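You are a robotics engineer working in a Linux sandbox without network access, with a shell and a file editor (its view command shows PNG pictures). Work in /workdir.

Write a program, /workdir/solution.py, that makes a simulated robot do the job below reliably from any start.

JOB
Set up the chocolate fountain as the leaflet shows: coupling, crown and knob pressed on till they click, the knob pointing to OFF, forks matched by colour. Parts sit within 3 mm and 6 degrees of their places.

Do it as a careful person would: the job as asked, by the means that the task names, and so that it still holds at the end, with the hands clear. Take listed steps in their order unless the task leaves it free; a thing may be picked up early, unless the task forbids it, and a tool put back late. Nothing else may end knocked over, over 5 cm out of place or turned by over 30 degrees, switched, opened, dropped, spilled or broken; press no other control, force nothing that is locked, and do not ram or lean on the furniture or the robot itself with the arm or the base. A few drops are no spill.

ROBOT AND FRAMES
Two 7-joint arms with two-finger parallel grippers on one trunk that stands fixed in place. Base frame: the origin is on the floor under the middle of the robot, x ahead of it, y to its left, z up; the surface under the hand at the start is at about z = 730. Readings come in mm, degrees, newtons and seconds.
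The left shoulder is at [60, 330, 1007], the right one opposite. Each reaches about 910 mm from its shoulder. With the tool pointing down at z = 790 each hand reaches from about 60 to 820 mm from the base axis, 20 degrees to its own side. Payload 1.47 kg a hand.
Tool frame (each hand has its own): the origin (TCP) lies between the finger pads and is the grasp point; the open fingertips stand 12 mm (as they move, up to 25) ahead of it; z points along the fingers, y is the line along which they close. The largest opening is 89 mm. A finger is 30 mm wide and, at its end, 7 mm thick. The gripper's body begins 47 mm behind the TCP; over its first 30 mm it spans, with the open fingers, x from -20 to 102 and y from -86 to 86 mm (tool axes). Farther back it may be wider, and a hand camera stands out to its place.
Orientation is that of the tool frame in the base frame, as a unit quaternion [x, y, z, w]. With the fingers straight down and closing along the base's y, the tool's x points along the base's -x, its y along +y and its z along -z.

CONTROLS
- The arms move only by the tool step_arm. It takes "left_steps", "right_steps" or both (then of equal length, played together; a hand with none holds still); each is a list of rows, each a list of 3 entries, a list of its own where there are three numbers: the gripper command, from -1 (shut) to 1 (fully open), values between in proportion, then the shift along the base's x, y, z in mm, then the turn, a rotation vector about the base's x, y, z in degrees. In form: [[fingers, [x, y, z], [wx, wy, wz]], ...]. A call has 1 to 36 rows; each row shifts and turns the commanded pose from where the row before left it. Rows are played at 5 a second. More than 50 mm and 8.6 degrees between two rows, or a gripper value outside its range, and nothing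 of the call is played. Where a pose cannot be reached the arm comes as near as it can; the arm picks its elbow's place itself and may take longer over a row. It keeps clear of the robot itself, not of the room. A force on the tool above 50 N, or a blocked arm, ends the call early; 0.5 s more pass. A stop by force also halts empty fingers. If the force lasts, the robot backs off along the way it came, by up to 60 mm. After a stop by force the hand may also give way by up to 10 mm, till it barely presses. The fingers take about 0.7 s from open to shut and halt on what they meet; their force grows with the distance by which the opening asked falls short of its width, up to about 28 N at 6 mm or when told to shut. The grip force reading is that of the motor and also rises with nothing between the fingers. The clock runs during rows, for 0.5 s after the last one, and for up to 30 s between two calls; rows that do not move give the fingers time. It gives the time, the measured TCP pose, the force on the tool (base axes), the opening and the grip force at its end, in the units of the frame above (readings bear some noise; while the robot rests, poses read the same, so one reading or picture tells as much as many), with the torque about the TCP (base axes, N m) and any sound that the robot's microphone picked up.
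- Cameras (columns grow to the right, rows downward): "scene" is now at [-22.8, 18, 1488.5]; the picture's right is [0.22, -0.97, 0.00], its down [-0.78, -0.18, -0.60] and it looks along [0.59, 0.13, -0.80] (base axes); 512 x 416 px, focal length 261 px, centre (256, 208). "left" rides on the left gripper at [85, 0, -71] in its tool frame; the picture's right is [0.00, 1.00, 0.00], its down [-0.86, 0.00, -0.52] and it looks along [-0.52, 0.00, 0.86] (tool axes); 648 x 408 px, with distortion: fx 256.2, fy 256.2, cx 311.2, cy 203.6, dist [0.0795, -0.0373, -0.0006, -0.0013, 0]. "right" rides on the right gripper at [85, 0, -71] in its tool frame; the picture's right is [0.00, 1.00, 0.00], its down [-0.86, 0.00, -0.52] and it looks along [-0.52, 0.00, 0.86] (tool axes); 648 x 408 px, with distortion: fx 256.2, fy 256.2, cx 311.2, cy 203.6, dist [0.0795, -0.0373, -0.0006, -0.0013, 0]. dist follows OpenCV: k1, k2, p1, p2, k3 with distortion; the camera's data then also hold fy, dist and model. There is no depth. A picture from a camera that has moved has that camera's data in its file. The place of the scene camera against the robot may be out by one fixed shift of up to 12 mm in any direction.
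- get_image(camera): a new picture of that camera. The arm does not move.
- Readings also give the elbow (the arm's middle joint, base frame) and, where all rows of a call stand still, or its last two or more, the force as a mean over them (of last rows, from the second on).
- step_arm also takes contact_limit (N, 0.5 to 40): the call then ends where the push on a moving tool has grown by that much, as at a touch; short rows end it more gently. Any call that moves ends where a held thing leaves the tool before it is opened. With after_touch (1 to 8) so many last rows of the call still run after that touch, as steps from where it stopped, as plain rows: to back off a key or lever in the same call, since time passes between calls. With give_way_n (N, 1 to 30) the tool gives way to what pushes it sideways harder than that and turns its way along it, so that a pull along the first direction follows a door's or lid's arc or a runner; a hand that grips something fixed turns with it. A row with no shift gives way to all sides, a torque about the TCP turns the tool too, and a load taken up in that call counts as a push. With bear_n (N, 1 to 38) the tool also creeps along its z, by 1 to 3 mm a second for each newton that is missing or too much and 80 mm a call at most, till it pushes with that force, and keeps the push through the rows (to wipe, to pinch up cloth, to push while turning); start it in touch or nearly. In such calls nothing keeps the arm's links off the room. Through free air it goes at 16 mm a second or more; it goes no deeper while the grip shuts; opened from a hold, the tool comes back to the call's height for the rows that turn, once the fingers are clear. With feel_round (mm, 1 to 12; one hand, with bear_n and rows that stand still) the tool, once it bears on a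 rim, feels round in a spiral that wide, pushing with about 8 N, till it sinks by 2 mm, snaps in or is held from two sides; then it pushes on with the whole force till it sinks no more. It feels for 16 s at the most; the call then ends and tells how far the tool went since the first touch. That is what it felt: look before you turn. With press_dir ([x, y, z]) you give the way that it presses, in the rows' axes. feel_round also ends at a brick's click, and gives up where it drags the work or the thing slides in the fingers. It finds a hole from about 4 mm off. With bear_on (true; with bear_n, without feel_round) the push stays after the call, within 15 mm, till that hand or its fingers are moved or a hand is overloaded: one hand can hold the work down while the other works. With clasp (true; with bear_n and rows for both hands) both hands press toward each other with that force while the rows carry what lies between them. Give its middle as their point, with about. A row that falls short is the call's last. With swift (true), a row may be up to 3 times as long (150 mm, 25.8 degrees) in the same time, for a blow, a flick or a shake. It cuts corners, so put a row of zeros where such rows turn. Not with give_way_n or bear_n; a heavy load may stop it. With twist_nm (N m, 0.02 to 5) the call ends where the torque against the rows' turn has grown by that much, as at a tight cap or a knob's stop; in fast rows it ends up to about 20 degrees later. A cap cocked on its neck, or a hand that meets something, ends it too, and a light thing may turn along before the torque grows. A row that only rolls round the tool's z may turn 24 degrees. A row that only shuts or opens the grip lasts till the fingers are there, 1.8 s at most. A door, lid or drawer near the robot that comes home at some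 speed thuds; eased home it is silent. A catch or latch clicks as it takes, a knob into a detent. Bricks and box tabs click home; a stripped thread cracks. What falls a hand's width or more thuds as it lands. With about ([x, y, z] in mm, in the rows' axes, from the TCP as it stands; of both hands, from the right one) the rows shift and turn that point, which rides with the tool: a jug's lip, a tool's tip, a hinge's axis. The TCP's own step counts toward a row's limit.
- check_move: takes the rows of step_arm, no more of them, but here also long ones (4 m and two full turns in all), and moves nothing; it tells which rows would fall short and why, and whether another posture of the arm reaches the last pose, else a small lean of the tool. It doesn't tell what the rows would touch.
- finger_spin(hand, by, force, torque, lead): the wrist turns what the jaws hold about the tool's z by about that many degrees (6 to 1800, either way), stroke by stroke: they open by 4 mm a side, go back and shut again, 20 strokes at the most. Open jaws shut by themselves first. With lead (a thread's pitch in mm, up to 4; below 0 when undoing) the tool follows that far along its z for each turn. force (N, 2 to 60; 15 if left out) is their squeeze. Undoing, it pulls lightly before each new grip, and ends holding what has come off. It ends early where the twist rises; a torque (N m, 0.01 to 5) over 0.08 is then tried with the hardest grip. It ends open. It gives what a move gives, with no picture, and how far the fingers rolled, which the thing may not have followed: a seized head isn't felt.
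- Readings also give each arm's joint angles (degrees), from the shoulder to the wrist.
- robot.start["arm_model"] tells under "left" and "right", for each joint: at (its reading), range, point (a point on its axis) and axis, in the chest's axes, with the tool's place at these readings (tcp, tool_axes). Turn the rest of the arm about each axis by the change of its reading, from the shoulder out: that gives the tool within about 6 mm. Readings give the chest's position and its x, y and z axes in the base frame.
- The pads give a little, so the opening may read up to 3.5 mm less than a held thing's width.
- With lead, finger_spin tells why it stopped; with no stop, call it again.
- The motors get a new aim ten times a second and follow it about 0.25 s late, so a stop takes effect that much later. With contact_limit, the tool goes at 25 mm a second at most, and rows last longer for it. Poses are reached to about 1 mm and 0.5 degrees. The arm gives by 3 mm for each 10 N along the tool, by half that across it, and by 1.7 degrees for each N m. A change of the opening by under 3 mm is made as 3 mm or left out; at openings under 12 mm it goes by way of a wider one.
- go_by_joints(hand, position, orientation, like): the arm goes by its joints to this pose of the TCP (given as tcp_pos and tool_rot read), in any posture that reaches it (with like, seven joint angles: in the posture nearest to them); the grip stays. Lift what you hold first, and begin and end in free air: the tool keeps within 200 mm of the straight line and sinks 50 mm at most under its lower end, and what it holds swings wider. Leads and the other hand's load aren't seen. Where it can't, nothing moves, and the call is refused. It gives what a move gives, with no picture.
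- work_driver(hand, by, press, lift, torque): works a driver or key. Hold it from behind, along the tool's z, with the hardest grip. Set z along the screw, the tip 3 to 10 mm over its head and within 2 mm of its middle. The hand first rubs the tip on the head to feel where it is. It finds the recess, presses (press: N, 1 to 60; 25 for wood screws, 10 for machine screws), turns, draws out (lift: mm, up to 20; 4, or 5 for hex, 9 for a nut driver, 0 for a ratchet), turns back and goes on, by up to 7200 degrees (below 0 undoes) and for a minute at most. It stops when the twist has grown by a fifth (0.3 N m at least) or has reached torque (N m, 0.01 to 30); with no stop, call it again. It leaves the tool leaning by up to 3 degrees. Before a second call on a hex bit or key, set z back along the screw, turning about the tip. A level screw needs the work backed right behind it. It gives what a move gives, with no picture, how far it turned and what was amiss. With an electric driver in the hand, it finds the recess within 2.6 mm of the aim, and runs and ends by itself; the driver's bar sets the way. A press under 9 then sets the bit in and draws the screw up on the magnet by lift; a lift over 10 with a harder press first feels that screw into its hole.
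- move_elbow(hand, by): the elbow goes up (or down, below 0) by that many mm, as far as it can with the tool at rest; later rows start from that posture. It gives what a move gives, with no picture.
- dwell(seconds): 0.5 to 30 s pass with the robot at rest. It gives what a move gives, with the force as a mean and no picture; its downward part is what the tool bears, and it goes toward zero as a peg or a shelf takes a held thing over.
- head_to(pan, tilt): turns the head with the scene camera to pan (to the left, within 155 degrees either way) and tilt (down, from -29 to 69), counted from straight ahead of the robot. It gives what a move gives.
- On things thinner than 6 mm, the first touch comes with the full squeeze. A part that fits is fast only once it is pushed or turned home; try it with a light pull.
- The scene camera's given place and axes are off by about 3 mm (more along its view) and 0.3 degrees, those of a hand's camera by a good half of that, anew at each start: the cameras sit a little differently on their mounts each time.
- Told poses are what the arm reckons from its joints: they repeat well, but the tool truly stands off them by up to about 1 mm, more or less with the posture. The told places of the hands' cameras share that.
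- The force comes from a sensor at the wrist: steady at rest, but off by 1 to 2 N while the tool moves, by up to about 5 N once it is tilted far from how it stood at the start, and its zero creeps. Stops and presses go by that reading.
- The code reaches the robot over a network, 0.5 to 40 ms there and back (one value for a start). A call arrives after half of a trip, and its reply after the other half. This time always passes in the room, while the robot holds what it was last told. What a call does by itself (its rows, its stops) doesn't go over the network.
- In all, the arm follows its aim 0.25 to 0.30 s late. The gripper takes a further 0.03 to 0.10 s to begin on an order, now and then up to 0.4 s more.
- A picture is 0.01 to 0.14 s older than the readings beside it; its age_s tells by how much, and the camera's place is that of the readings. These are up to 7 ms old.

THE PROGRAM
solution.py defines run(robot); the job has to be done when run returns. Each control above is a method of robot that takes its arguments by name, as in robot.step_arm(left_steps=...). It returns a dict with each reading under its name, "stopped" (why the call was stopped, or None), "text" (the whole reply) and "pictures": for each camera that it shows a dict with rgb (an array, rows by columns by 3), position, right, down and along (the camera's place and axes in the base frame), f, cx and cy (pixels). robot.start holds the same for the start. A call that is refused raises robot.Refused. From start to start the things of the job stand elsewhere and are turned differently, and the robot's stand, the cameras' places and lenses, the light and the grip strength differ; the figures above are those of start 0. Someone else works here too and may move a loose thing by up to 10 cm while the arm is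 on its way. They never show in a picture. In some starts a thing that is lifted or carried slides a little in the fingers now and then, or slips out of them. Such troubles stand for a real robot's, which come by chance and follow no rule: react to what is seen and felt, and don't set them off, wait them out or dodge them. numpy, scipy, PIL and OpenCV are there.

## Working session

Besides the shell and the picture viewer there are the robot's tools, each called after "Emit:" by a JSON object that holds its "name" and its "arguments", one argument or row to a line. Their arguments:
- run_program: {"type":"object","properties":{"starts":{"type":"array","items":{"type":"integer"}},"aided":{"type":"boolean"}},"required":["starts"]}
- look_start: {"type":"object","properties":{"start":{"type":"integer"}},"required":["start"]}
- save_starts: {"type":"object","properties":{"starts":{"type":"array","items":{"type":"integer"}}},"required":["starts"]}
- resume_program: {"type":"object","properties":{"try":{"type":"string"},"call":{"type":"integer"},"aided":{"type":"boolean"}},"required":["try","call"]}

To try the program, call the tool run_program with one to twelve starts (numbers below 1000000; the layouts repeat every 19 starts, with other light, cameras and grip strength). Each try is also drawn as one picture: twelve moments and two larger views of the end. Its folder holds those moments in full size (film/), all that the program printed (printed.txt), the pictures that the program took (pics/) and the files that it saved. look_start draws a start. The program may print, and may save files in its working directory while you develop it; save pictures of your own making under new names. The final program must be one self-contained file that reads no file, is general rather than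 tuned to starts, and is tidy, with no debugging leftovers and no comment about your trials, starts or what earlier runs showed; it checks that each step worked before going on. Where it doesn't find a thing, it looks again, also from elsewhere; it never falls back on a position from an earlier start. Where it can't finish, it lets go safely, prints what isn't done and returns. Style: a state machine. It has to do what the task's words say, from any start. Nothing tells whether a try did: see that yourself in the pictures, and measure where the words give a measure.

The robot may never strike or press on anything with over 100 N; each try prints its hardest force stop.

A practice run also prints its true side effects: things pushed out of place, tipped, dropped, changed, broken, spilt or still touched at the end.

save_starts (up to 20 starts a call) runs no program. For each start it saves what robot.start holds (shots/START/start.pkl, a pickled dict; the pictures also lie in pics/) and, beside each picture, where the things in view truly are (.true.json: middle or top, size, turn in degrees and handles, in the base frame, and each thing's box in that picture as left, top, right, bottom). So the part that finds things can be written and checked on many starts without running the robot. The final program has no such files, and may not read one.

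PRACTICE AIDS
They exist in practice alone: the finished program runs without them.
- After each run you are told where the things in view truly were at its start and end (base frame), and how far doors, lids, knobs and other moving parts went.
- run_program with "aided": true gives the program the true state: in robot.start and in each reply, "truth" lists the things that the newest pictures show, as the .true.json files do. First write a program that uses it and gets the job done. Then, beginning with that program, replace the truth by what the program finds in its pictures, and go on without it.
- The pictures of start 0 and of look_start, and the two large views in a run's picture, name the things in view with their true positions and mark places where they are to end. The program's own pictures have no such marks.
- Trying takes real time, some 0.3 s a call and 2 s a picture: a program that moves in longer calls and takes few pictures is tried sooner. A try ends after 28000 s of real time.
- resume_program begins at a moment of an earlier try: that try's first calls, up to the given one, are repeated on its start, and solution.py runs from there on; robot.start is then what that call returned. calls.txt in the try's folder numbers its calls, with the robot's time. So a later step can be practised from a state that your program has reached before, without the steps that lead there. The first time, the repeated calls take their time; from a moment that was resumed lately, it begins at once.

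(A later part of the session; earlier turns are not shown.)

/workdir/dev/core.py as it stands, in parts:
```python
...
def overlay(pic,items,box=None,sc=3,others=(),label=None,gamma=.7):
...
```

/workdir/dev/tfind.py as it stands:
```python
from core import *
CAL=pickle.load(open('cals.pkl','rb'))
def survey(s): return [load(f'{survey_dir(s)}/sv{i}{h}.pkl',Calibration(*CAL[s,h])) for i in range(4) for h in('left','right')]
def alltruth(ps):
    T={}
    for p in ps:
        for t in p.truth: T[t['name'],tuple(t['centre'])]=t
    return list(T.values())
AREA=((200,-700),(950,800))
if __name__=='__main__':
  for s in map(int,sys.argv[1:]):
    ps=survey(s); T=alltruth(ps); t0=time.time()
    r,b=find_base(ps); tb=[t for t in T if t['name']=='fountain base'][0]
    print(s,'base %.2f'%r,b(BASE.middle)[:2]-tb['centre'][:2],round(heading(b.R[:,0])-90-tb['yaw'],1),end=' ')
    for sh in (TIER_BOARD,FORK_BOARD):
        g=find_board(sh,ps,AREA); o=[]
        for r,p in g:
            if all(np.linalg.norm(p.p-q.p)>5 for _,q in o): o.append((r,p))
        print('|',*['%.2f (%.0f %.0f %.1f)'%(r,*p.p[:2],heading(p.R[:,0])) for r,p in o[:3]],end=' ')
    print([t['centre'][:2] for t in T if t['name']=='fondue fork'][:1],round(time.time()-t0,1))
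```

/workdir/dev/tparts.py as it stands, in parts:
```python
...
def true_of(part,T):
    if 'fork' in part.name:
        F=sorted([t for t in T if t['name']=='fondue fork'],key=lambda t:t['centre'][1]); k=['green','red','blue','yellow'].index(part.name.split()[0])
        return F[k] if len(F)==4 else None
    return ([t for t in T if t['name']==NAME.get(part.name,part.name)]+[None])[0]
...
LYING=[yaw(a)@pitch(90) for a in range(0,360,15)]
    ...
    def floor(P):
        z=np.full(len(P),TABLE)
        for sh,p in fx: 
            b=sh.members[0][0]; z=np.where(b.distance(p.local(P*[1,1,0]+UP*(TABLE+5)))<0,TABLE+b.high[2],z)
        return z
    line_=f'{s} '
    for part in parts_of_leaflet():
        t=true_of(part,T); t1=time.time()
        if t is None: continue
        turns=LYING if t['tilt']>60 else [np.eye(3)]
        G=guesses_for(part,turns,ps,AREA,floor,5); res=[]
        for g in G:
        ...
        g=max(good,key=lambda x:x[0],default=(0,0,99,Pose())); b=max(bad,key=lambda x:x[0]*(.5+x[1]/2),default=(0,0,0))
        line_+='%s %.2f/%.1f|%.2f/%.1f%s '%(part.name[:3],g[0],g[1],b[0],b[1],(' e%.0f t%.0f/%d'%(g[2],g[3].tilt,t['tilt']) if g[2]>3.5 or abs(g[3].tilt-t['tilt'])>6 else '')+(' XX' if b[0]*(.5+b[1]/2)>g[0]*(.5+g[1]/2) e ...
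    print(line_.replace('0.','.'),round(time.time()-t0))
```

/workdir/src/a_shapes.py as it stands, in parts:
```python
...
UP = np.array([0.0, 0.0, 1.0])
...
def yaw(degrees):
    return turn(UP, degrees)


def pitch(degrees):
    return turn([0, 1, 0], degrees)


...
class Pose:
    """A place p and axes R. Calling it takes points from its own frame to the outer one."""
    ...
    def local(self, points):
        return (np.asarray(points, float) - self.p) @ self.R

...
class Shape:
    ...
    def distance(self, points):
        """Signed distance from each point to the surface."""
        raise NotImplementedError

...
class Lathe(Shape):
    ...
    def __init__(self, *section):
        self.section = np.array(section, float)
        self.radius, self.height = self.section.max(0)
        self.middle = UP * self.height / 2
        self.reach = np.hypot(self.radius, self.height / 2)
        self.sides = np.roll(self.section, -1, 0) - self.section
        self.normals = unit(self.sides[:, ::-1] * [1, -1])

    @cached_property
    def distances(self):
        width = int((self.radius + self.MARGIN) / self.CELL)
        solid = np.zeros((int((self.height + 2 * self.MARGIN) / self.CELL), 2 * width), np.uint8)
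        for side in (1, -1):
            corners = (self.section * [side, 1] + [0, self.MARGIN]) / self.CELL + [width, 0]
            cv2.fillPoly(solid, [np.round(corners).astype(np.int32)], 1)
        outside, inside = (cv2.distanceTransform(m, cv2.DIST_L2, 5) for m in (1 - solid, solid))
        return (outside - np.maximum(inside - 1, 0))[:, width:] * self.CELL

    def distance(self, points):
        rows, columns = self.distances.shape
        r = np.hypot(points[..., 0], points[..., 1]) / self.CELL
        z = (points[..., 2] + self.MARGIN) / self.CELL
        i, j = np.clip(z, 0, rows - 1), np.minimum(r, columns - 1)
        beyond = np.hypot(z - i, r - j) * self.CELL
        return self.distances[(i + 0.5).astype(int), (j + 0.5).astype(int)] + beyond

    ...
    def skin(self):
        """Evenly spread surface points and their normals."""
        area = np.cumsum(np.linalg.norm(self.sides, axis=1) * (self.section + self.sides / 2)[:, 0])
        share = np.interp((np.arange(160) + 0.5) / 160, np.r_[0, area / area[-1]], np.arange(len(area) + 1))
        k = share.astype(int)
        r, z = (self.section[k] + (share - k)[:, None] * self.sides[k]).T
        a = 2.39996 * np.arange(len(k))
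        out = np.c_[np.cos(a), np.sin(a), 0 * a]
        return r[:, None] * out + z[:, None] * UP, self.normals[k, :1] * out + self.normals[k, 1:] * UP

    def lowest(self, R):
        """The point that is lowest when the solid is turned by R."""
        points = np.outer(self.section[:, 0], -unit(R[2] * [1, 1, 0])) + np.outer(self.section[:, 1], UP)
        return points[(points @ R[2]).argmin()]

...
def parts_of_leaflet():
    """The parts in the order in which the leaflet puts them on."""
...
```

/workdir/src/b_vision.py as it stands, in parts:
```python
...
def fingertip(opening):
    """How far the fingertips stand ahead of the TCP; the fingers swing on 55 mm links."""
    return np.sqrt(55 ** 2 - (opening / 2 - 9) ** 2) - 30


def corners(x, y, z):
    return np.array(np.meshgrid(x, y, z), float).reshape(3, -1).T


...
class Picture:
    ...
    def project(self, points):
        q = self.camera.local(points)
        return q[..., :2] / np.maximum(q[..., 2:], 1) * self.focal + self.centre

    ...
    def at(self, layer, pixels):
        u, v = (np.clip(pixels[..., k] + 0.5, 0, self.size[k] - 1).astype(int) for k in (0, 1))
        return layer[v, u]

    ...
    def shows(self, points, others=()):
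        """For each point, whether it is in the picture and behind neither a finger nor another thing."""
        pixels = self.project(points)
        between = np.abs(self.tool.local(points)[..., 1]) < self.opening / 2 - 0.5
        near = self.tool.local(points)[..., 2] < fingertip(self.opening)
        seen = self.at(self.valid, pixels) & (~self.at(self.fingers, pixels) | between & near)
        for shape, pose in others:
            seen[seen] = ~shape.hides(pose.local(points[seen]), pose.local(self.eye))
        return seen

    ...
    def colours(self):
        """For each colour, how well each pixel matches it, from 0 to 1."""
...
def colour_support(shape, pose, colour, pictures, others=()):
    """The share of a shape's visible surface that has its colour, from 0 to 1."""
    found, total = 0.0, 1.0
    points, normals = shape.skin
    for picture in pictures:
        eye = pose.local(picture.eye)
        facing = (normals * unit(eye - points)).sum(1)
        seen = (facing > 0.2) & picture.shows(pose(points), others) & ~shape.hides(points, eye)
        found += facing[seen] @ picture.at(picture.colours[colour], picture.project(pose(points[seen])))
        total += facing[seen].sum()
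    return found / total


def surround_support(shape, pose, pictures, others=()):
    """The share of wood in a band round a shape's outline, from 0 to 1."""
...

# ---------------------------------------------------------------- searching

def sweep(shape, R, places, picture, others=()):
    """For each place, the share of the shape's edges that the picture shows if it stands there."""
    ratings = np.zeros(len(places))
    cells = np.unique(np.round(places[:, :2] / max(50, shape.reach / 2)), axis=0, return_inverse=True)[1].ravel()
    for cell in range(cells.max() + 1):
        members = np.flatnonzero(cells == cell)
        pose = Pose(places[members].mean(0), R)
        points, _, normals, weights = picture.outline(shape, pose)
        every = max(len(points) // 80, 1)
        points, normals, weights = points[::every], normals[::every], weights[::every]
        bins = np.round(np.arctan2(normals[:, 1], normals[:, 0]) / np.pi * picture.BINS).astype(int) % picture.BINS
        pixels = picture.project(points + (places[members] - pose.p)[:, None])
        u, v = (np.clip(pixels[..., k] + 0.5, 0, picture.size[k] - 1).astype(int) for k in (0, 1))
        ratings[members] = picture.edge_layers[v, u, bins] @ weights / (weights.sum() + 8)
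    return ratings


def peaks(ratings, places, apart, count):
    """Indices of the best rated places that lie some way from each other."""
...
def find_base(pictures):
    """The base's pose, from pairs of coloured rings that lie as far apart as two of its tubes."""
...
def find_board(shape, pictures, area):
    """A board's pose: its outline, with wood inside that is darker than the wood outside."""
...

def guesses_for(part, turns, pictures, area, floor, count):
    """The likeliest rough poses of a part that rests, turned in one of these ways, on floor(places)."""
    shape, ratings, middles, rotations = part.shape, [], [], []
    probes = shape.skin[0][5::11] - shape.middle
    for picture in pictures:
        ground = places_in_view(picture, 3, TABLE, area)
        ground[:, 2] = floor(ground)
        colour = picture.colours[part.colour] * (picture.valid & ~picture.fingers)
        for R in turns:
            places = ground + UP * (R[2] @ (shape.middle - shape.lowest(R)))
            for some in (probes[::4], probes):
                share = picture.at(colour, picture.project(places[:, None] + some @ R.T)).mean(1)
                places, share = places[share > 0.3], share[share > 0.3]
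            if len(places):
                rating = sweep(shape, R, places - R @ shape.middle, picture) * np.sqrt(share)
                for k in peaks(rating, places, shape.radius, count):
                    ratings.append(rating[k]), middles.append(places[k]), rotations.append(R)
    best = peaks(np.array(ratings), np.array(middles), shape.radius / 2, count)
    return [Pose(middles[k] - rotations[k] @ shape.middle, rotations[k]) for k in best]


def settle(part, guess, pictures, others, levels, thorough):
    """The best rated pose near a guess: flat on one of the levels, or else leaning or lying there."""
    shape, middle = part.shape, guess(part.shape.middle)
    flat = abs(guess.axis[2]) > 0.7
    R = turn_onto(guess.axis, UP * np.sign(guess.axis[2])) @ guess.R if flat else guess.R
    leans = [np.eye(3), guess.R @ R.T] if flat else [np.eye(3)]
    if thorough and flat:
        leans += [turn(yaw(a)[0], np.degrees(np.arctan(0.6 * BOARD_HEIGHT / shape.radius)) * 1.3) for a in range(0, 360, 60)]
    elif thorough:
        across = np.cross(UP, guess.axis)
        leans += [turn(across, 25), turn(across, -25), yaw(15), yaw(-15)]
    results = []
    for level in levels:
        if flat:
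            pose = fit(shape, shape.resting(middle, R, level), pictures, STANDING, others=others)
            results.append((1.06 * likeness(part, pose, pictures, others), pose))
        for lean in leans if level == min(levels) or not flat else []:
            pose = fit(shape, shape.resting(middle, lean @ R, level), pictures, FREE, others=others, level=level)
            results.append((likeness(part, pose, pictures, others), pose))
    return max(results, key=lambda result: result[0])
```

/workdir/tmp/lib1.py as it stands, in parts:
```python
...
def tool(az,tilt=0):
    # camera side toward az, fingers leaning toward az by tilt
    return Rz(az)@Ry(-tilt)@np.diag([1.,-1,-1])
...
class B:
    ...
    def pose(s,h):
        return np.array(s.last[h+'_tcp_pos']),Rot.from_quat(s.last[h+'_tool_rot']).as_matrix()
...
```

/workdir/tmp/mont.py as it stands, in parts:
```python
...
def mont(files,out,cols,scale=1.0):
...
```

```bash
cd /workdir/dev; pkill -INT -f tparts.py; sleep 2; pkill -f tparts.py; cat o1.txt o2.txt; export OMP_NUM_THREADS=1; timeout 300 python3 -m cProfile -s cumtime tparts.py 3 | head -40 | cut -c1-420
```

```text
10 kno .61/1.0|.21/.8 cou .00/.0|.31/.3 e99 t0/90 XX bas .65/.9|.24/.4 aug .59/.8|.26/.4 tow .31/.8|.21/.5 lar .37/.9|.34/.1 mid .52/1.0|.30/.2 sma .33/.9|.32/.7 cro .52/1.0|.52/.0 ras .79/1.0|.22/.8 mar .73/.8|.24/1.0 gre .50/.9|.05/.7 blu .57/.9|.07/.2 yel .60/.9|.31/.8 red .00/.0|.17/.7 e99 t0/3 XX  78
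11 kno .39/.9|.38/.4 cou .00/.0|.40/.4 e99 t0/90 XX bas .73/.9|.28/.3 aug .34/.8|.31/.7 tow .23/.7|.32/.5 XX lar .47/.7|.37/.1 mid .61/1.0|.37/.0 sma .62/.9|.49/.0 cro .45/1.0|.53/.0 e2 t11/0 ras .71/.9|.24/1.0 mar .78/1.0|.50/.0 gre .56/.8|.20/.7 blu .63/.8|.28/.7 yel .53/1.0|.00/.0 red .61/.8|.37/.6  80
12 kno .58/1.0|.41/.4 e3 t19/25 cou .56/1.0|.47/.0 bas .62/1.0|.10/.2 aug .69/1.0|.30/.6 tow .00/.0|.00/.2 e99 t0/96 XX lar .51/.8|.34/.1 mid .64/1.0|.36/.2 sma .42/.9|.45/.0 cro .57/1.0|.38/.4 ras .73/1.0|.21/.9 mar .71/.9|.22/1.0 gre .50/1.0|.03/.2 blu .57/1.0|.36/.6 yel .45/1.0|.20/.1 red .54/.7|.33/.7  161
13 kno .44/1.0|.45/.4 cou .00/.0|.43/.6 e99 t0/90 XX bas .56/1.0|.17/.5 aug .28/.9|.23/.6 tow .11/.9|.28/.8 XX lar .38/.9|.29/.5 mid .58/1.0|.31/.1 sma .53/.9|.33/.7 cro .59/1.0|.45/.0 ras .77/1.0|.21/.8 mar .70/.8|.23/1.0 gre .46/.8|.09/.4 blu .56/.8|.30/.7 yel .55/.8|.26/.8 red .00/.0|.17/.7 e99 t0/3 XX  76
14 kno .51/.9|.43/.2 cou .56/1.0|.30/.1 bas .65/.9|.25/.2 aug .32/.8|.28/.6 tow .00/.0|.34/.2 e99 t0/96 XX lar .46/.7|.32/.3 mid .60/1.0|.38/.2 sma .40/.7|.27/.8 cro .43/.8|.33/.4 ras .83/1.0|.25/1.0 mar .83/1.0|.25/1.0 gre .51/.9|.05/.1 blu .37/.8|.07/.2 yel .56/1.0|.15/.2 red .51/1.0|.33/.8  170
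3 kno .62/.7|.42/.4 e2 t7/0 cou .53/.7|.44/.0 bas .68/.9|.23/.3 aug .58/1.0|.39/.5 tow .56/.6|.30/1.0 lar .46/.8|.43/.1 mid .57/1.0|.43/.0 sma .53/1.0|.32/.5 cro .58/1.0|.51/.0 ras .86/1.0|.24/.7 mar .82/.7|.26/1.0 gre .59/.9|.25/.5 blu .61/.8|.24/.5 yel .61/.9|.38/.7 red .00/.0|.21/.4 e99 t0/3 XX  97
         39695104 function calls (39680416 primitive calls) in 97.920 seconds

   Ordered by: cumulative time

   ncalls  tottime  percall  cumtime  percall filename:lineno(function)
    384/1    0.005    0.000   97.921   97.921 {built-in method builtins.exec}
        1    0.006    0.006   97.921   97.921 tparts.py:1(<module>)
       15    1.702    0.113   79.262    5.284 b_vision.py:354(guesses_for)
      289    8.537    0.030   66.664    0.231 b_vision.py:280(sweep)
    37661    1.142    0.000   53.240    0.001 b_vision.py:133(outline)
   103161   11.422    0.000   27.799    0.000 a_shapes.py:107(hides)
   162250   11.996    0.000   20.195    0.000 b_vision.py:39(project)
    37661    4.254    0.000   19.725    0.001 a_shapes.py:170(edges)
       75    0.005    0.000   17.977    0.240 b_vision.py:375(settle)
      220    0.529    0.002   14.982    0.068 b_vision.py:185(fit)
   650496    9.240    0.000   12.436    0.000 a_shapes.py:149(distance)
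   302743    8.805    0.000    8.874    0.000 a_shapes.py:70(local)
    39006    0.608    0.000    8.232    0.000 b_vision.py:70(shows)
   163904    2.201    0.000    7.100    0.000 numeric.py:1556(cross)
   762432    2.407    0.000    5.217    0.000 _linalg.py:2623(norm)
   981829    5.052    0.000    5.052    0.000 {method 'reduce' of 'numpy.ufunc' objects}
    11790    0.253    0.000    4.981    0.000 a_shapes.py:246(hides)
   158148    1.482    0.000    4.667    0.000 a_shapes.py:250(line)
   492290    1.196    0.000    4.470    0.000 numeric.py:1482(moveaxis)
   459983    1.429    0.000    4.342    0.000 a_shapes.py:22(unit)
   918401    0.818    0.000    3.958    0.000 fromnumeric.py:2241(clip)
  1088563    0.539    0.000    3.678    0.000 fromnumeric.py:51(_wrapfunc)
    79935    1.265    0.000    2.976    0.000 b_vision.py:51(at)
      220    0.002    0.000    2.963    0.013 b_vision.py:269(likeness)
   985476    1.739    0.000    2.730    0.000 numeric.py:1420(normalize_axis_tuple)
     5240    1.231    0.000    2.564    0.000 b_vision.py:116(nearest_edges)
   918229    0.339    0.000    2.550    0.000 {method 'clip' of 'numpy.ndarray' objects}
      297    0.011    0.000    2.499    0.008 _arraysetops_impl.py:145(unique)
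      297    0.050    0.000    2.438    0.008 _arraysetops_impl.py:348(_unique1d)
      289    2.340    0.008    2.340    0.008 {method 'argsort' of 'numpy.ndarray' objects}
   918401    2.211    0.000    2.211    0.000 _methods.py:98(_clip)
    39466    0.555    0.000    1.936    0.000 a_shapes.py:216(distance)
      220    0.009    0.000    1.841    0.008 b_vision.py:224(edge_support)
    48781    0.055    0.000    1.724    0.000 {method 'mean' of 'numpy.ndarray' objects}
```

```bash
cd /workdir/dev; cat > v1.py <<'EOF'
from tparts import *
ims=[]
for s,n in ((12,'fountain tower'),(14,'fountain tower'),(13,'fountain tower'),(11,'fountain tower'),(10,'drive coupling'),(11,'drive coupling'),(13,'drive coupling'),(17,'drive coupling')):
    ps=survey(s); t=[t for t in alltruth(ps) if t['name']==n][0]; c=np.array(t['centre']); print(s,t)
    vs=sorted([p for p in ps if p.shows(c[None])[0]],key=lambda p:np.linalg.norm(p.eye-c))[:2]
    for p in vs:
        u=p.project(c); r=(75 if 'tower' in n else 35)*256/np.linalg.norm(p.eye-c); box=(u[0]-r,u[1]-r,u[0]+r,u[1]+r)
        a=overlay(p,[],box,110/r,label=str(s)); rgb=p.rgb; C=p.colours; p.rgb=np.dstack([C['wood'],C['steel'],C['black']]).astype(np.float32)*255; b=overlay(p,[],box,110/r); p.rgb=rgb; ims.append(np.hstack([a[:220,:220],b[:220,:220]]))
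mont(ims,'../tmp/a.png',4)
EOF
python3 v1.py
```

```text
12 {'name': 'fountain tower', 'centre': [825.0, -257.0, 753.0], 'size': [50.0, 50.0, 125.0], 'yaw': 152.0, 'tilt': 96, 'foot_top_z': [720.0, 786.0]}
14 {'name': 'fountain tower', 'centre': [820.0, -322.0, 753.0], 'size': [50.0, 50.0, 125.0], 'yaw': 33.0, 'tilt': 96, 'foot_top_z': [712.0, 795.0]}
13 {'name': 'fountain tower', 'centre': [652.0, -436.0, 793.0], 'size': [50.0, 50.0, 125.0], 'yaw': -119.0, 'tilt': 0, 'foot_top_z': [730.0, 855.0]}
11 {'name': 'fountain tower', 'centre': [785.0, -328.0, 793.0], 'size': [50.0, 50.0, 125.0], 'yaw': 6.0, 'tilt': 0, 'foot_top_z': [730.0, 855.0]}
10 {'name': 'drive coupling', 'centre': [385.0, -76.0, 740.0], 'size': [21.0, 21.0, 28.0], 'yaw': 156.0, 'tilt': 90, 'foot_top_z': [730.0, 751.0]}
11 {'name': 'drive coupling', 'centre': [408.0, -91.0, 740.0], 'size': [21.0, 21.0, 28.0], 'yaw': 148.0, 'tilt': 90, 'foot_top_z': [730.0, 751.0]}
13 {'name': 'drive coupling', 'centre': [459.0, -168.0, 750.0], 'size': [21.0, 21.0, 28.0], 'yaw': -91.0, 'tilt': 90, 'foot_top_z': [740.0, 761.0]}
17 {'name': 'drive coupling', 'centre': [371.0, -60.0, 739.0], 'size': [21.0, 21.0, 28.0], 'yaw': 128.0, 'tilt': 117, 'foot_top_z': [720.0, 759.0]}
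```

View /workdir/tmp/a.png

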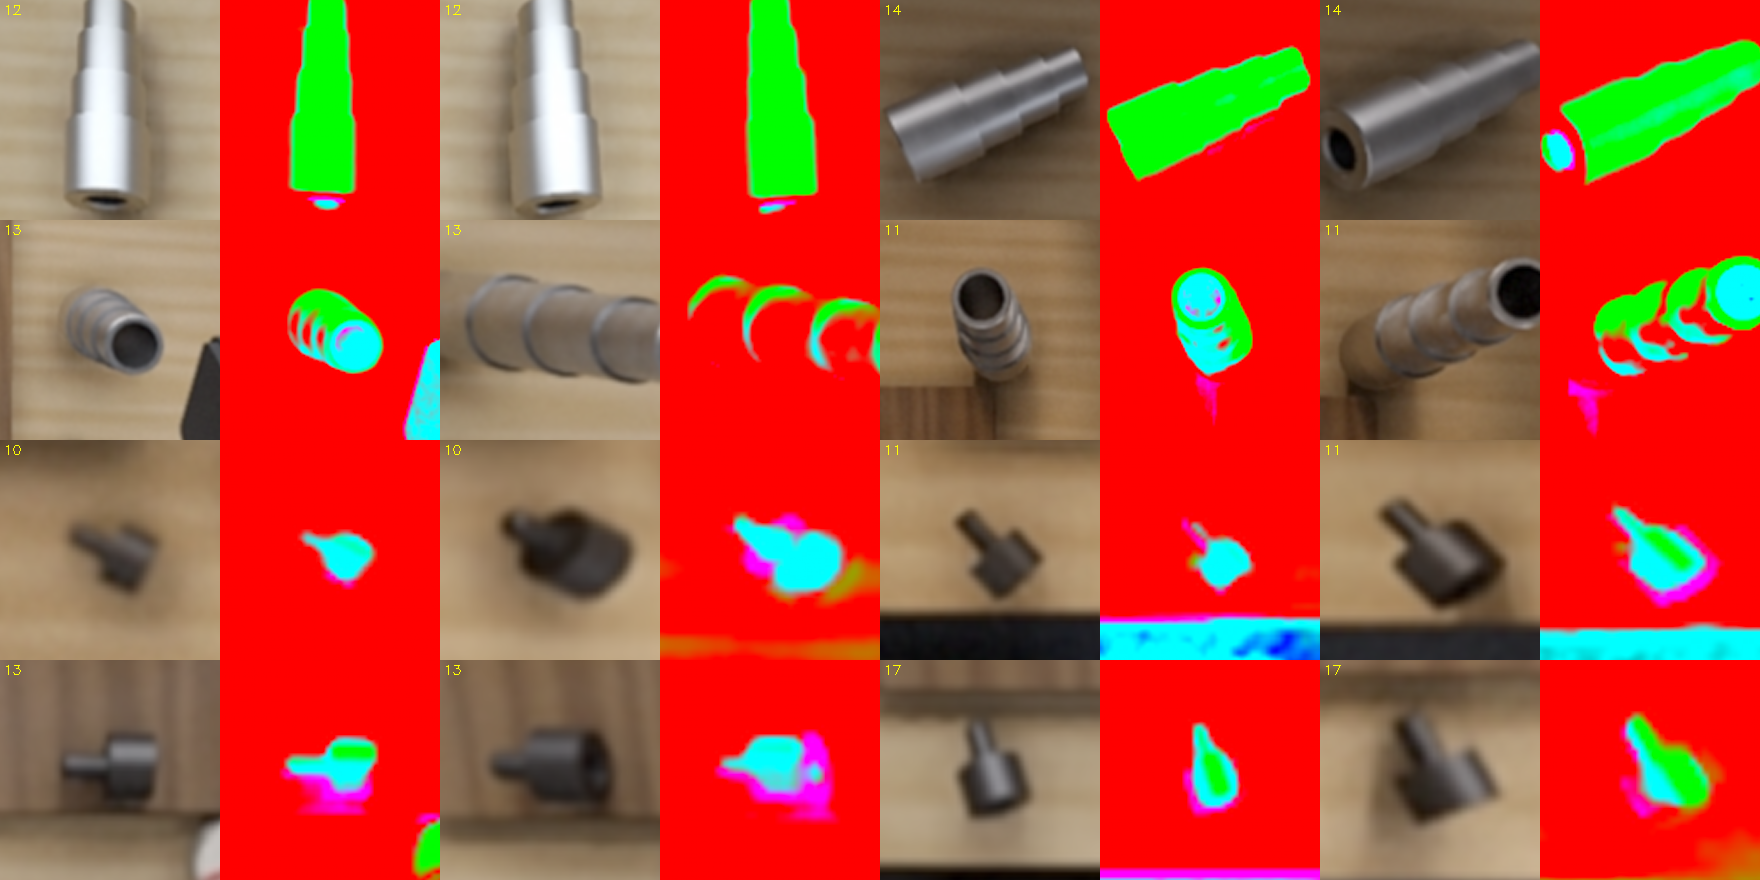

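```bash
cd /workdir/src && python3 - <<'EOF'
s=open('a_shapes.py').read()
s=s.replace('''    def lowest(self, R):''','''    @cached_property
    def lying_tilts(self):
        """The tilts at which the solid can lie on its side: along the long sides of its hull."""
        hull = cv2.convexHull(self.section.astype(np.float32))[:, 0]
        sides = np.roll(hull, -1, 0) - hull
        return [90 - np.degrees(np.arctan2(dr, dz)) for dr, dz in sides if dz > 0.3 * self.height]

    def lowest(self, R):''')
open('a_shapes.py','w').write(s)
s=open('b_vision.py').read()
a=s.index('def guesses_for'); b=s.index('def settle')
s=s[:a]+'''def plan_view(pictures, layer, places):
    """The mean of a colour layer over the pictures that show each place, and whether any does."""
    total, views = 0.0, 0.0
    for picture in pictures:
        pixels = picture.project(places)
        seen = picture.at(picture.valid & ~picture.fingers, pixels)
        total, views = total + seen * picture.at(picture.colours[layer], pixels), views + seen
    return total / np.maximum(views, 1), views > 0


def islands(part, R, pictures, ground, on_wood):
    """Those of a grid of places above which a patch as wide as the part has its colour."""
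    shape, step = part.shape, ground[1, 0, 0] - ground[0, 0, 0]
    rise = shape.height - 3 if abs(R[2, 2]) > 0.7 else R[2] @ (shape.middle - shape.lowest(R))
    around = shape.radius if abs(R[2, 2]) > 0.7 else shape.reach
    colour, seen = plan_view(pictures, part.colour, ground + rise * UP)
    wood = plan_view(pictures, "wood", ground + rise * UP)[0]

    def total(layer, radius):
        return cv2.boxFilter(layer.astype(np.float32), -1, (2 * int(radius / step) + 1,) * 2, normalize=False)

    def band(layer):
        return total(layer, around + 15) - total(layer, around + 3)

    good = seen & (total(colour, 0.7 * shape.radius) > 0.3 * total(seen, 0.7 * shape.radius))
    return ground[good & (band(wood) > 0.4 * band(seen) if on_wood else True)]


def guesses_for(part, tilts, pictures, ground, on_wood, count):
    """The likeliest rough poses of a part that rests with one of these tilts on a grid of places."""
    shape, guesses = part.shape, []
    for tilt in tilts:
        feet = islands(part, pitch(tilt), pictures, ground, on_wood)
        for R in (yaw(a) @ pitch(tilt) for a in (range(0, 360, 15) if tilt % 180 else [0])):
            places = feet - UP * (R[2] @ shape.lowest(R)) - (R @ shape.middle) * [1, 1, 0]
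            probes = shape.skin[0][shape.skin[1] @ R[2] > (0.5 if part.colour == "steel" else -0.5)] @ R.T
            share = plan_view(pictures, part.colour, places[:, None] + probes[::max(len(probes) // 12, 1)])[0].mean(1)
            likely = np.argsort(-share)[:min((share > 0.25).sum(), 300 if tilt % 180 else 5000)]
            places, total, views = places[likely], np.zeros(len(likely)), np.full(len(likely), 0.3)
            for picture in pictures:
                seen = picture.shows(places + R @ shape.middle)
                if seen.any():
                    total[seen] += sweep(shape, R, places[seen], picture)
                    views += seen
            ratings = total / views * np.sqrt(share[likely])
            guesses += [(ratings[k], Pose(places[k], R)) for k in peaks(ratings, places, 20, count)]
    middles = np.array([np.r_[pose(shape.middle), 15 * pose.axis] for _, pose in guesses])
    return [guesses[k][1] for k in peaks(np.array([rating for rating, _ in guesses]), middles, 20, count)]


'''+s[b:]
s=s.replace("""        seen = (facing > 0.2) & picture""","""        if colour == "steel":
            facing *= normals @ pose.R[2] > 0.5
        seen = (facing > 0.2) & picture""")
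s=s.replace('''"""The share of a shape's visible surface that has its colour, from 0 to 1."""''','''"""The share of a shape's visible surface that has its colour; steel mirrors the table at its sides."""''')
s=s.replace("def sweep(shape, R, places, picture, others=()):","def sweep(shape, R, places, picture):")
s=s.replace("""    cells = np.unique(np.round(places[:, :2] / max(50, shape.reach / 2)), axis=0, return_inverse=True)[1].ravel()
    for cell in range(cells.max() + 1):""","""    cells = np.round(places[:, :2] / max(80, shape.reach)) @ [1000, 1]
    for cell in np.unique(cells):""")
s=s.replace("""        between = np.abs(self.tool.local(points)[..., 1]) < self.opening / 2 - 0.5
        near = self.tool.local(points)[..., 2] < fingertip(self.opening)
        seen = self.at(self.valid, pixels) & (~self.at(self.fingers, pixels) | between & near)
""","""        between = np.abs(self.tool.local(points)[..., 1]) < self.opening / 2 - 0.5
        seen = self.at(self.valid, pixels) & (between | ~self.at(self.fingers, pixels))
""")
open('b_vision.py','w').write(s)
s=open('a_shapes.py').read()
s=s.replace("np.interp((np.arange(160) + 0.5) / 160,","np.interp((np.arange(400) + 0.5) / 400,")
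open('a_shapes.py','w').write(s)
s=open('../dev/tparts.py').read()
s=s.replace("        turns=LYING if t['tilt']>60 else [np.eye(3)]\n","        turns=part.shape.lying_tilts if t['tilt']>60 else [0]\n")
s=s.replace("guesses_for(part,turns,ps,AREA,floor,5)","guesses_for(part,turns,ps,ground,True,4)")
s=s.replace("    line_=f'{s} '\n","    line_=f'{s} '\n    ground=np.stack(np.meshgrid(np.arange(200,950,3.),np.arange(-700,800,3.),[0.],indexing='ij'),-1)[:,:,0]; ground[...,2]=floor(ground.reshape(-1,3)).reshape(ground.shape[:2])\n")
open('../dev/tparts.py','w').write(s)
EOF
cd ../dev; python3 -c "
from core import *
for p in parts_of_leaflet(): print(p.name,np.round(p.shape.lying_tilts))"; export OMP_NUM_THREADS=1; (timeout 550 python3 -u tparts.py $(seq 0 9) > o1.txt &  timeout 550 python3 -u tparts.py $(seq 10 18) > o2.txt; wait; cat o1.txt o2.txt)
```

```text
knob [90.]
coupling [ 90. 116.]
basin [34. 90.]
auger [90.]
tower [90. 96.]
large tier [143.]
middle tier [136.]
small tier [126. 127.]
crown [75. 90.]
raspberries [83.]
marshmallows [83.]
green fork [87. 90.]
blue fork [87. 90.]
yellow fork [87. 90.]
red fork [87. 90.]
0 kno .49/1.0|.37/.5 cou .00/.0|.38/.6 e99 t0/90 XX bas .62/1.0|.28/.7 aug .72/1.0|.26/.7 tow .26/.7|.26/.5 lar .48/.8|.37/.1 mid .62/1.0|.28/.3 sma .00/.0|.36/.7 e99 t0/9 XX cro .62/1.0|.44/.5 ras .47/1.0|.19/.8 e5 t0/19 mar .63/.8|.29/.7 gre .51/1.0|.00/.0 blu .54/.9|.00/.0 yel .40/1.0|.00/.0 red .53/.8|.36/.6  23
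1 kno .55/.8|.40/.3 cou .00/.0|.44/.4 e99 t0/90 XX bas .72/1.0|.32/.7 aug .58/1.0|.36/.6 tow .00/.0|.43/.8 e99 t0/0 XX lar .39/1.0|.43/.1 mid .60/1.0|.33/.4 sma .52/1.0|.30/.8 cro .50/1.0|.40/.5 ras .83/1.0|.17/.8 mar .56/.8|.30/.7 e5 t0/15 gre .54/1.0|.00/.0 blu .62/.7|.00/.0 yel .00/.0|.56/.9 e99 t0/3 XX red .66/.9|.24/.3  21
2 kno .47/1.0|.39/.6 cou .00/.0|.44/.8 e99 t0/90 XX bas .73/1.0|.32/.6 aug .34/.8|.31/.7 tow .00/.0|.36/.6 e99 t0/0 XX lar .51/.7|.41/.3 mid .63/1.0|.25/.5 sma .32/.8|.32/.7 e2 t0/9 cro .60/1.0|.46/.7 ras .80/1.0|.22/1.0 mar .74/1.0|.24/1.0 gre .59/.9|.00/.0 blu .68/.8|.00/.0 yel .53/1.0|.00/.0 red .66/.8|.26/.6  21
3 kno .62/.7|.52/.3 e2 t7/0 cou .00/.0|.40/.2 e99 t0/90 XX bas .69/.9|.32/.5 aug .59/1.0|.37/.3 tow .67/.6|.36/.5 lar .47/.8|.39/.2 mid .58/1.0|.28/.4 sma .54/1.0|.37/.4 cro .61/1.0|.51/.6 ras .87/1.0|.25/.7 mar .82/.7|.26/1.0 gre .60/.9|.00/.0 blu .61/.8|.00/.0 yel .61/.9|.00/.0 red .61/1.0|.17/.6  26
4 kno .48/1.0|.33/.8 e2 t26/34 cou .00/.0|.40/.5 e99 t0/90 XX bas .71/1.0|.31/.7 aug .63/1.0|.36/.2 tow .54/1.0|.35/.2 lar .58/1.0|.30/.4 mid .52/.9|.29/.4 sma .54/1.0|.39/.7 cro .58/1.0|.38/.6 ras .80/1.0|.13/.8 mar .45/.8|.24/1.0 e3 t7/23 gre .50/1.0|.00/.0 blu .53/1.0|.00/.0 yel .40/1.0|.00/.0 red .62/1.0|.20/.8  21
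5 kno .59/1.0|.35/.3 cou .00/.0|.45/.6 e99 t0/90 XX bas .66/1.0|.33/.6 aug .17/.7|.32/.4 XX tow .23/.7|.30/.6 XX lar .46/.7|.41/.1 mid .61/1.0|.34/.2 sma .34/1.0|.29/.8 e2 t0/9 cro .30/.8|.41/.3 XX ras .72/.9|.23/1.0 mar .77/1.0|.28/.8 gre .56/.9|.00/.0 blu .59/1.0|.00/.0 yel .56/1.0|.00/.0 red .60/1.0|.22/.4  21
6 kno .61/1.0|.43/.4 cou .00/.0|.41/.2 e99 t0/90 XX bas .68/.9|.33/.5 aug .61/1.0|.29/.7 tow .28/.5|.33/.4 XX lar .38/.7|.33/.2 mid .58/1.0|.23/.4 sma .46/1.0|.40/.6 cro .58/1.0|.45/.5 ras .67/.8|.20/.8 mar .66/.8|.35/.7 gre .62/.8|.00/.0 blu .58/.9|.00/.0 yel .62/.8|.00/.0 red .60/1.0|.23/.6  23
7 kno .52/1.0|.39/.6 cou .00/.0|.53/.4 e99 t0/90 XX bas .74/1.0|.32/.8 aug .59/.9|.40/.2 tow .38/.7|.34/.5 lar .50/.8|.34/.4 mid .66/1.0|.36/.3 sma .46/.8|.32/1.0 e3 t0/12 cro .66/1.0|.38/.6 ras .83/1.0|.22/1.0 mar .73/1.0|.38/.8 gre .55/.9|.00/.0 blu .63/.9|.00/.0 yel .64/.8|.00/.0 red .65/1.0|.29/.5  20
8 kno .60/1.0|.39/.4 cou .00/.0|.48/.3 e99 t0/90 XX bas .73/.9|.33/.7 aug .71/1.0|.42/.1 tow .49/1.0|.38/.2 lar .63/1.0|.23/1.0 mid .57/.9|.23/.8 sma .57/1.0|.38/.6 cro .47/.8|.37/.5 ras .84/1.0|.20/.7 mar .66/.7|.36/.7 gre .60/.2|.00/.0 blu .64/1.0|.00/.0 yel .62/1.0|.00/.0 red .62/1.0|.20/.4  23
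9 kno .59/1.0|.32/.5 cou .00/.0|.34/.6 e99 t0/90 XX bas .68/1.0|.26/.6 aug .00/.0|.28/.5 e99 t0/0 XX tow .21/.7|.32/.7 XX lar .49/.7|.37/.1 mid .62/1.0|.29/.3 sma .32/.8|.33/.6 e6 t6/9 cro .56/1.0|.38/.7 ras .65/1.0|.20/.9 mar .67/.9|.29/.7 gre .52/1.0|.00/.0 blu .54/.9|.00/.0 e4 t4/3 yel .31/.8|.14/.5 red .56/.8|.30/.4  22
10 kno .61/1.0|.31/.7 cou .00/.0|.49/.4 e99 t0/90 XX bas .65/.9|.30/.5 aug .59/.8|.35/.2 tow .36/.8|.28/.4 lar .39/.9|.36/.0 mid .53/1.0|.30/.2 sma .33/.9|.35/.6 cro .57/1.0|.43/.5 ras .79/1.0|.22/.8 mar .73/.8|.24/1.0 gre .50/.9|.00/.0 blu .58/.9|.00/.0 yel .61/.9|.00/.0 red .59/.9|.25/.4  25
11 kno .39/.9|.42/.3 cou .00/.0|.49/.4 e99 t0/90 XX bas .74/.9|.38/.6 aug .34/.8|.32/.7 tow .26/.7|.34/.4 lar .48/.7|.45/.2 mid .62/1.0|.24/.4 sma .62/.9|.30/.9 cro .57/1.0|.41/.4 ras .71/.9|.24/1.0 mar .79/1.0|.33/.6 gre .57/.8|.00/.0 blu .64/.8|.00/.0 yel .54/1.0|.00/.0 red .61/.8|.34/.7  22
12 kno .58/1.0|.42/.4 e3 t19/25 cou .00/.0|.39/.6 e99 t0/90 XX bas .63/1.0|.28/.8 aug .69/1.0|.30/.6 tow .00/.0|.32/.4 e99 t0/96 XX lar .51/.8|.34/.1 mid .65/1.0|.26/.4 sma .27/.9|.26/.8 cro .65/1.0|.48/.5 ras .73/1.0|.21/.9 mar .71/.9|.22/1.0 gre .50/1.0|.00/.0 blu .56/1.0|.00/.0 yel .45/1.0|.00/.0 red .55/.7|.33/.8  28
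13 kno .44/1.0|.44/.4 cou .00/.0|.44/.6 e99 t0/90 XX bas .57/1.0|.25/.7 aug .28/.9|.27/.6 tow .00/.0|.28/.7 e99 t0/0 XX lar .00/.0|.28/.4 e99 t0/0 XX mid .59/1.0|.30/.3 sma .52/1.0|.35/.7 cro .64/1.0|.43/.5 ras .78/1.0|.21/.8 mar .71/.8|.23/1.0 gre .46/.8|.00/.0 blu .57/.8|.00/.0 yel .56/.8|.15/.1 red .60/.9|.18/.7  19
14 kno .51/.9|.40/.3 cou .00/.0|.33/.2 e99 t0/90 XX bas .66/.9|.28/.5 aug .31/.8|.28/.6 tow .00/.0|.30/.3 e99 t0/96 XX lar .46/.7|.32/.3 mid .61/1.0|.34/.2 sma .40/.7|.33/.8 cro .48/.8|.46/.4 ras .83/1.0|.25/1.0 mar .83/1.0|.25/1.0 gre .51/.9|.00/.0 blu .36/.8|.00/.0 yel .57/1.0|.09/.2 red .52/1.0|.27/.9  29
15 kno .80/1.0|.50/.3 cou .00/.0|.35/.4 e99 t0/90 XX bas .72/.7|.31/.4 aug .60/.8|.43/.3 tow .44/.9|.39/.1 lar .66/1.0|.29/.5 mid .55/.9|.26/.8 sma .52/1.0|.39/.8 cro .41/.7|.40/.6 ras .83/1.0|.14/.8 mar .47/.8|.41/.8 e3 t12/19 gre .60/.7|.00/.0 blu .64/1.0|.00/.0 yel .63/1.0|.00/.0 red .00/.0|.21/.5 e99 t0/3 XX  22
16 kno .57/1.0|.54/.4 cou .00/.0|.35/.3 e99 t0/90 XX bas .69/1.0|.30/.7 aug .63/1.0|.39/.2 tow .56/1.0|.30/.1 lar .58/1.0|.39/.1 mid .58/1.0|.29/.7 sma .39/1.0|.44/.7 cro .45/.8|.39/.6 ras .80/1.0|.14/.8 mar .48/.8|.33/.8 e3 t0/26 gre .46/.9|.00/.0 blu .51/.9|.00/.0 yel .56/1.0|.00/.0 red .55/.9|.45/.6  20
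17 kno .66/.8|.42/.4 cou .00/.0|.38/.5 e99 t0/117 XX bas .68/.9|.30/.7 aug .61/.9|.41/.7 tow .00/.0|.31/.2 e99 t0/0 XX lar .51/1.0|.38/.1 mid .61/1.0|.30/.5 sma .58/1.0|.28/.8 cro .48/.9|.38/.5 ras .85/1.0|.24/1.0 mar .79/1.0|.38/.7 gre .55/.9|.00/.0 blu .60/.9|.00/.0 yel .44/1.0|.00/.0 red .63/.8|.21/.9  22
18 kno .83/1.0|.54/.2 cou .00/.0|.43/.2 e99 t0/90 XX bas .73/.8|.33/.6 aug .69/.8|.38/.2 tow .63/.9|.31/.7 lar .73/1.0|.30/.5 mid .68/1.0|.32/.4 sma .64/.9|.41/.8 cro .68/1.0|.50/.5 ras .81/.9|.25/.9 mar .82/.9|.29/.7 gre .54/.9|.13/.0 blu .63/.9|.00/.0 yel .57/1.0|.17/.2 red .66/.8|.26/.4  22
```

```bash
cd /workdir/src && python3 - <<'EOF'
s=open('b_vision.py').read()
a=s.index('def islands'); b=s.index('def guesses_for')
s=s[:a]+'''def box_sum(layer, radius):
    return cv2.boxFilter(layer.astype(np.float32), -1, (2 * int(radius / GRID) + 1,) * 2, normalize=False)


def islands(part, R, pictures, ground, vacant):
    """Those vacant places of a grid above which a patch as wide as the part has its colour."""
    shape = part.shape
    rise = shape.height - 3 if abs(R[2, 2]) > 0.7 else R[2] @ (shape.middle - shape.lowest(R))
    colour, seen = plan_view(pictures, part.colour, ground + rise * UP)
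    return ground[vacant & (box_sum(colour, 0.7 * shape.radius) > 0.25 * box_sum(seen, 0.7 * shape.radius))]


'''+s[b:]
s=s.replace("def guesses_for(part, tilts, pictures, ground, on_wood, count):","def guesses_for(part, tilts, pictures, ground, vacant, count):").replace("pictures, ground, on_wood)","pictures, ground, vacant)")
s=s.replace("likely = np.argsort(-share)[:min((share > 0.25).sum(), 300 if tilt % 180 else 5000)]","likely = np.flatnonzero(share > 0.25)")
s=s.replace("# ---------------------------------------------------------------- searching\n","# ---------------------------------------------------------------- searching\n\nGRID = 3.0\n\n")
open('b_vision.py','w').write(s)
EOF
cat > c_table.py <<'EOF'
# ---------------------------------------------------------------- what stands on the table

class Table:
    """What is known of the table: its bare wood, the base, the boards and the parts."""

    AREA = ((150, -750), (1000, 850))
    SURE, LIKELY = 0.4, 0.15

    def __init__(self):
        self.parts = parts_of_leaflet()
        self.base, self.boards, self.leaflet = None, [], []
        low, high = self.AREA
        x, y = np.meshgrid(np.arange(low[0], high[0], GRID), np.arange(low[1], high[1], GRID), indexing="ij")
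        self.grid = np.dstack([x, y, np.full(x.shape, TABLE)])
        self.wood = np.ones(x.shape, bool)

    def fixtures(self):
        return [(BASE, self.base), *self.boards]

    def things(self, without=None):
        """Shapes and poses of all that is known, except one part."""
        return self.fixtures() + [(part.shape, part.pose) for part in self.parts if part.pose and part is not without]

    def floor(self, places):
        """The level of the table, board or base plate under each place."""
        levels = np.full(places.shape[:-1], TABLE)
        for shape, pose in self.fixtures():
            slab = shape.members[0][0]
            over = np.all(np.abs(pose.local(places) - slab.middle)[..., :2] < slab.half[:2], axis=-1)
            levels[over] = TABLE + slab.high[2]
        return levels

    def find_fixtures(self, pictures):
        """Finds the base and the boards, and where there is wood; tells whether all were found."""
        rating, self.base = find_base(pictures)
        if rating < 0.3:
            return False
        self.boards = []
        for shape in (FORK_BOARD, TIER_BOARD):
            apart = [(rating, pose) for rating, pose in find_board(shape, pictures, self.AREA)
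                     if all(np.linalg.norm(pose.p - other.p) > 220 for _, other in self.fixtures())]
            if not apart or apart[0][0] < 0.3:
                return False
            self.boards.append((shape, apart[0][1]))
        bare = (plan_view(pictures, "wood", self.grid + 5 * UP)[0] < 0.5).astype(np.uint8)
        self.wood = cv2.morphologyEx(bare, cv2.MORPH_OPEN, np.ones((int(125 / GRID) | 1,) * 2)) == 0
        return True

    def vacant(self, part, ground, window):
        """Where on a window of the grid the part has room."""
        room = 0.6 * part.shape.radius
        vacant = box_sum(~self.wood, room)[window] == 0
        vacant &= BASE.members[0][0].distance(self.base.local(ground)) > room
        for other in self.parts:
            if other.pose and other is not part and "fork" not in other.name:
                points = other.pose(other.shape.middle + np.outer([-0.3, 0, 0.3], UP * other.shape.height))
                away = np.linalg.norm(ground[..., None, :2] - points[:, :2], axis=-1).min(-1)
                vacant &= away > min(other.shape.radius, 60) + room
        return vacant

    def search(self, part, pictures, around=None, radius=0):
        """The rating and pose of the best match for a part, anywhere or within a radius."""
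        window = (slice(None), slice(None))
        if around is not None:
            first, last = ((np.clip(around[:2] + by, *self.AREA) - self.AREA[0]) / GRID for by in (-radius, radius))
            window = tuple(slice(int(a), int(b) + 2) for a, b in zip(first, last))
        ground = self.grid[window].copy()
        ground[..., 2] = self.floor(ground)
        vacant = self.vacant(part, ground, window)
        best = (0.0, None)
        for tilts in ([0], part.shape.lying_tilts, [180]):
            if best[0] < self.SURE or part.name == "coupling":
                matches = [self.match(part, guess, pictures) for guess in guesses_for(part, tilts, pictures, ground, vacant, 3)]
                best = max([best, *matches], key=lambda match: match[0])
        return best

    def match(self, part, guess, pictures, thorough=False):
        """The rating and pose of the part as it best fits the pictures near a guess."""
        middle = guess(part.shape.middle)
        others = [(shape, pose) for shape, pose in self.things(part)
                  if np.linalg.norm(pose(shape.middle) - middle) < shape.reach + 150 and shape is not TIER_BOARD]
        pictures = [picture for picture in pictures if picture.shows(guess(part.shape.skin[0][::20])).mean() > 0.4]
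        pictures = sorted(pictures, key=lambda picture: np.linalg.norm(picture.eye - middle))[:3]
        levels = np.unique(self.floor(middle + corners(*[[-1, 0, 1]] * 2, [0]) * part.shape.radius))
        rating, pose = settle(part, guess, pictures, others, levels, thorough and len(levels) > 1)
        return rating * (0.5 + 0.5 * surround_support(part.shape, pose, pictures)), pose

    def find_parts(self, pictures):
        """Looks for the parts whose place isn't known, the plainest to see first."""
        order = ("basin", "raspberries", "marshmallows", "tier", "fork", "knob", "auger", "crown", "tower", "coupling")
        for part in (part for word in order for part in self.parts if word in part.name and not part.pose):
            rating, pose = self.search(part, pictures)
            part.pose, part.rating = pose if rating > self.LIKELY else None, rating


EOF
cd ../dev; cat > ttable.py <<'EOF'
from tparts import *
for s in map(int,sys.argv[1:]):
    ps=survey(s); T=alltruth(ps); t0=time.time(); tb=Table(); ok=tb.find_fixtures(ps); t1=time.time(); tb.find_parts(ps); o=f'{s} {ok} '
    for part in tb.parts:
        t=true_of(part,T)
        if t is None: continue
        if part.pose is None: o+=f'{part.name[:3]} NONE{part.rating:.2f} '; continue
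        e=np.linalg.norm((part.pose(part.shape.middle)-t['centre'])[:2])
        o+='%s %.2f%s '%(part.name[:3],part.rating,(' e%.0f t%.0f/%d'%(e,part.pose.tilt,t['tilt']) if e>3.5 or abs(part.pose.tilt-t['tilt'])>8 else '')+(' XX' if e>8 else ''))
    print(o.replace('0.','.'),round(t1-t0),round(time.time()-t1))
EOF
export OMP_NUM_THREADS=1; (timeout 550 python3 -u ttable.py $(seq 0 9) > o1.txt &  timeout 550 python3 -u ttable.py $(seq 10 18) > o2.txt; wait; cat o1.txt o2.txt)
```

```text
0 True kno .74 cou .46 bas .62 aug .69 tow .35 lar .65 mid .60 sma .51 cro .68 ras .68 mar .57 gre .50 blu .53 yel .61 red .50  7 63
1 True kno .50 cou .43 bas .71 aug .57 tow .33 lar .59 mid .60 sma .52 cro .61 ras .82 mar .51 e5 t0/15 gre .53 blu .52 yel .57 red .63  7 70
2 True kno .59 cou .58 bas .74 aug .65 tow .36 lar .65 mid .63 sma .34 cro .62 ras .81 mar .72 gre .55 blu .61 yel .63 red .61  7 142
3 True kno .52 cou .45 bas .65 aug .59 tow .54 lar .62 mid .59 sma .54 cro .60 ras .86 mar .70 gre .55 blu .55 yel .59 red .60  8 66
4 True kno .49 cou .55 bas .69 aug .60 tow .53 lar .63 mid .61 sma .53 cro .63 ras .79 mar .41 e1 t0/23 gre .49 blu .52 yel .64 red .62  6 30
5 True kno .70 cou .51 bas .63 aug .25 e664 t172/0 XX tow .31 lar .59 mid .68 sma .43 cro .56 ras .68 mar .79 gre .52 blu .59 yel .56 red .59  7 92
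10 True kno .60 cou .46 bas .62 aug .53 tow .49 lar .58 mid .53 sma .43 cro .61 ras .78 mar .64 gre .47 blu .54 yel .57 red .56  8 30
11 True kno .56 cou .50 bas .68 aug .71 tow .35 lar .62 mid .66 sma .61 cro .62 ras .67 mar .82 gre .51 blu .57 yel .57 e4 t5/3 red .55  8 85
12 True kno .63 e4 t22/25 cou .57 bas .62 aug .66 tow .54 lar .64 mid .63 sma .60 cro .69 ras .68 mar .70 gre .49 blu .55 yel .60 red .46  8 70
13 True kno .61 cou .39 e568 t180/90 XX bas .59 aug .62 tow .24 e808 t98/0 XX lar .54 mid .60 sma .52 cro .63 ras .77 mar .63 gre .42 blu .52 yel .53 red .56  9 72
14 True kno .64 e1 t8/0 cou .55 bas .61 aug .70 tow .21 e834 t91/96 XX lar .60 mid .59 sma .62 cro .65 ras .82 mar .81 gre .49 blu .56 yel .56 red .56  7 71
15 True kno .80 cou .50 bas .62 aug .53 tow .55 lar .65 mid .58 sma .51 cro .64 ras .82 mar .42 e3 t7/19 gre .50 blu .63 yel .62 red .17 e185 t0/3 XX  7 24
16 True kno .57 cou .51 bas .67 aug .54 tow .56 lar .68 mid .57 sma .55 cro .59 ras .79 mar .43 e3 t0/26 gre .44 blu .51 yel .63 red .49  7 27
17 True kno .79 cou .47 bas .67 aug .59 tow .32 lar .67 mid .60 sma .57 cro .56 ras .84 mar .79 gre .53 blu .58 yel .63 red .58  7 71
18 True kno .82 cou .51 bas .66 aug .47 tow .60 lar .72 mid .68 sma .62 cro .68 ras .75 mar .79 gre .54 blu .58 yel .64 red .61  6 26
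```

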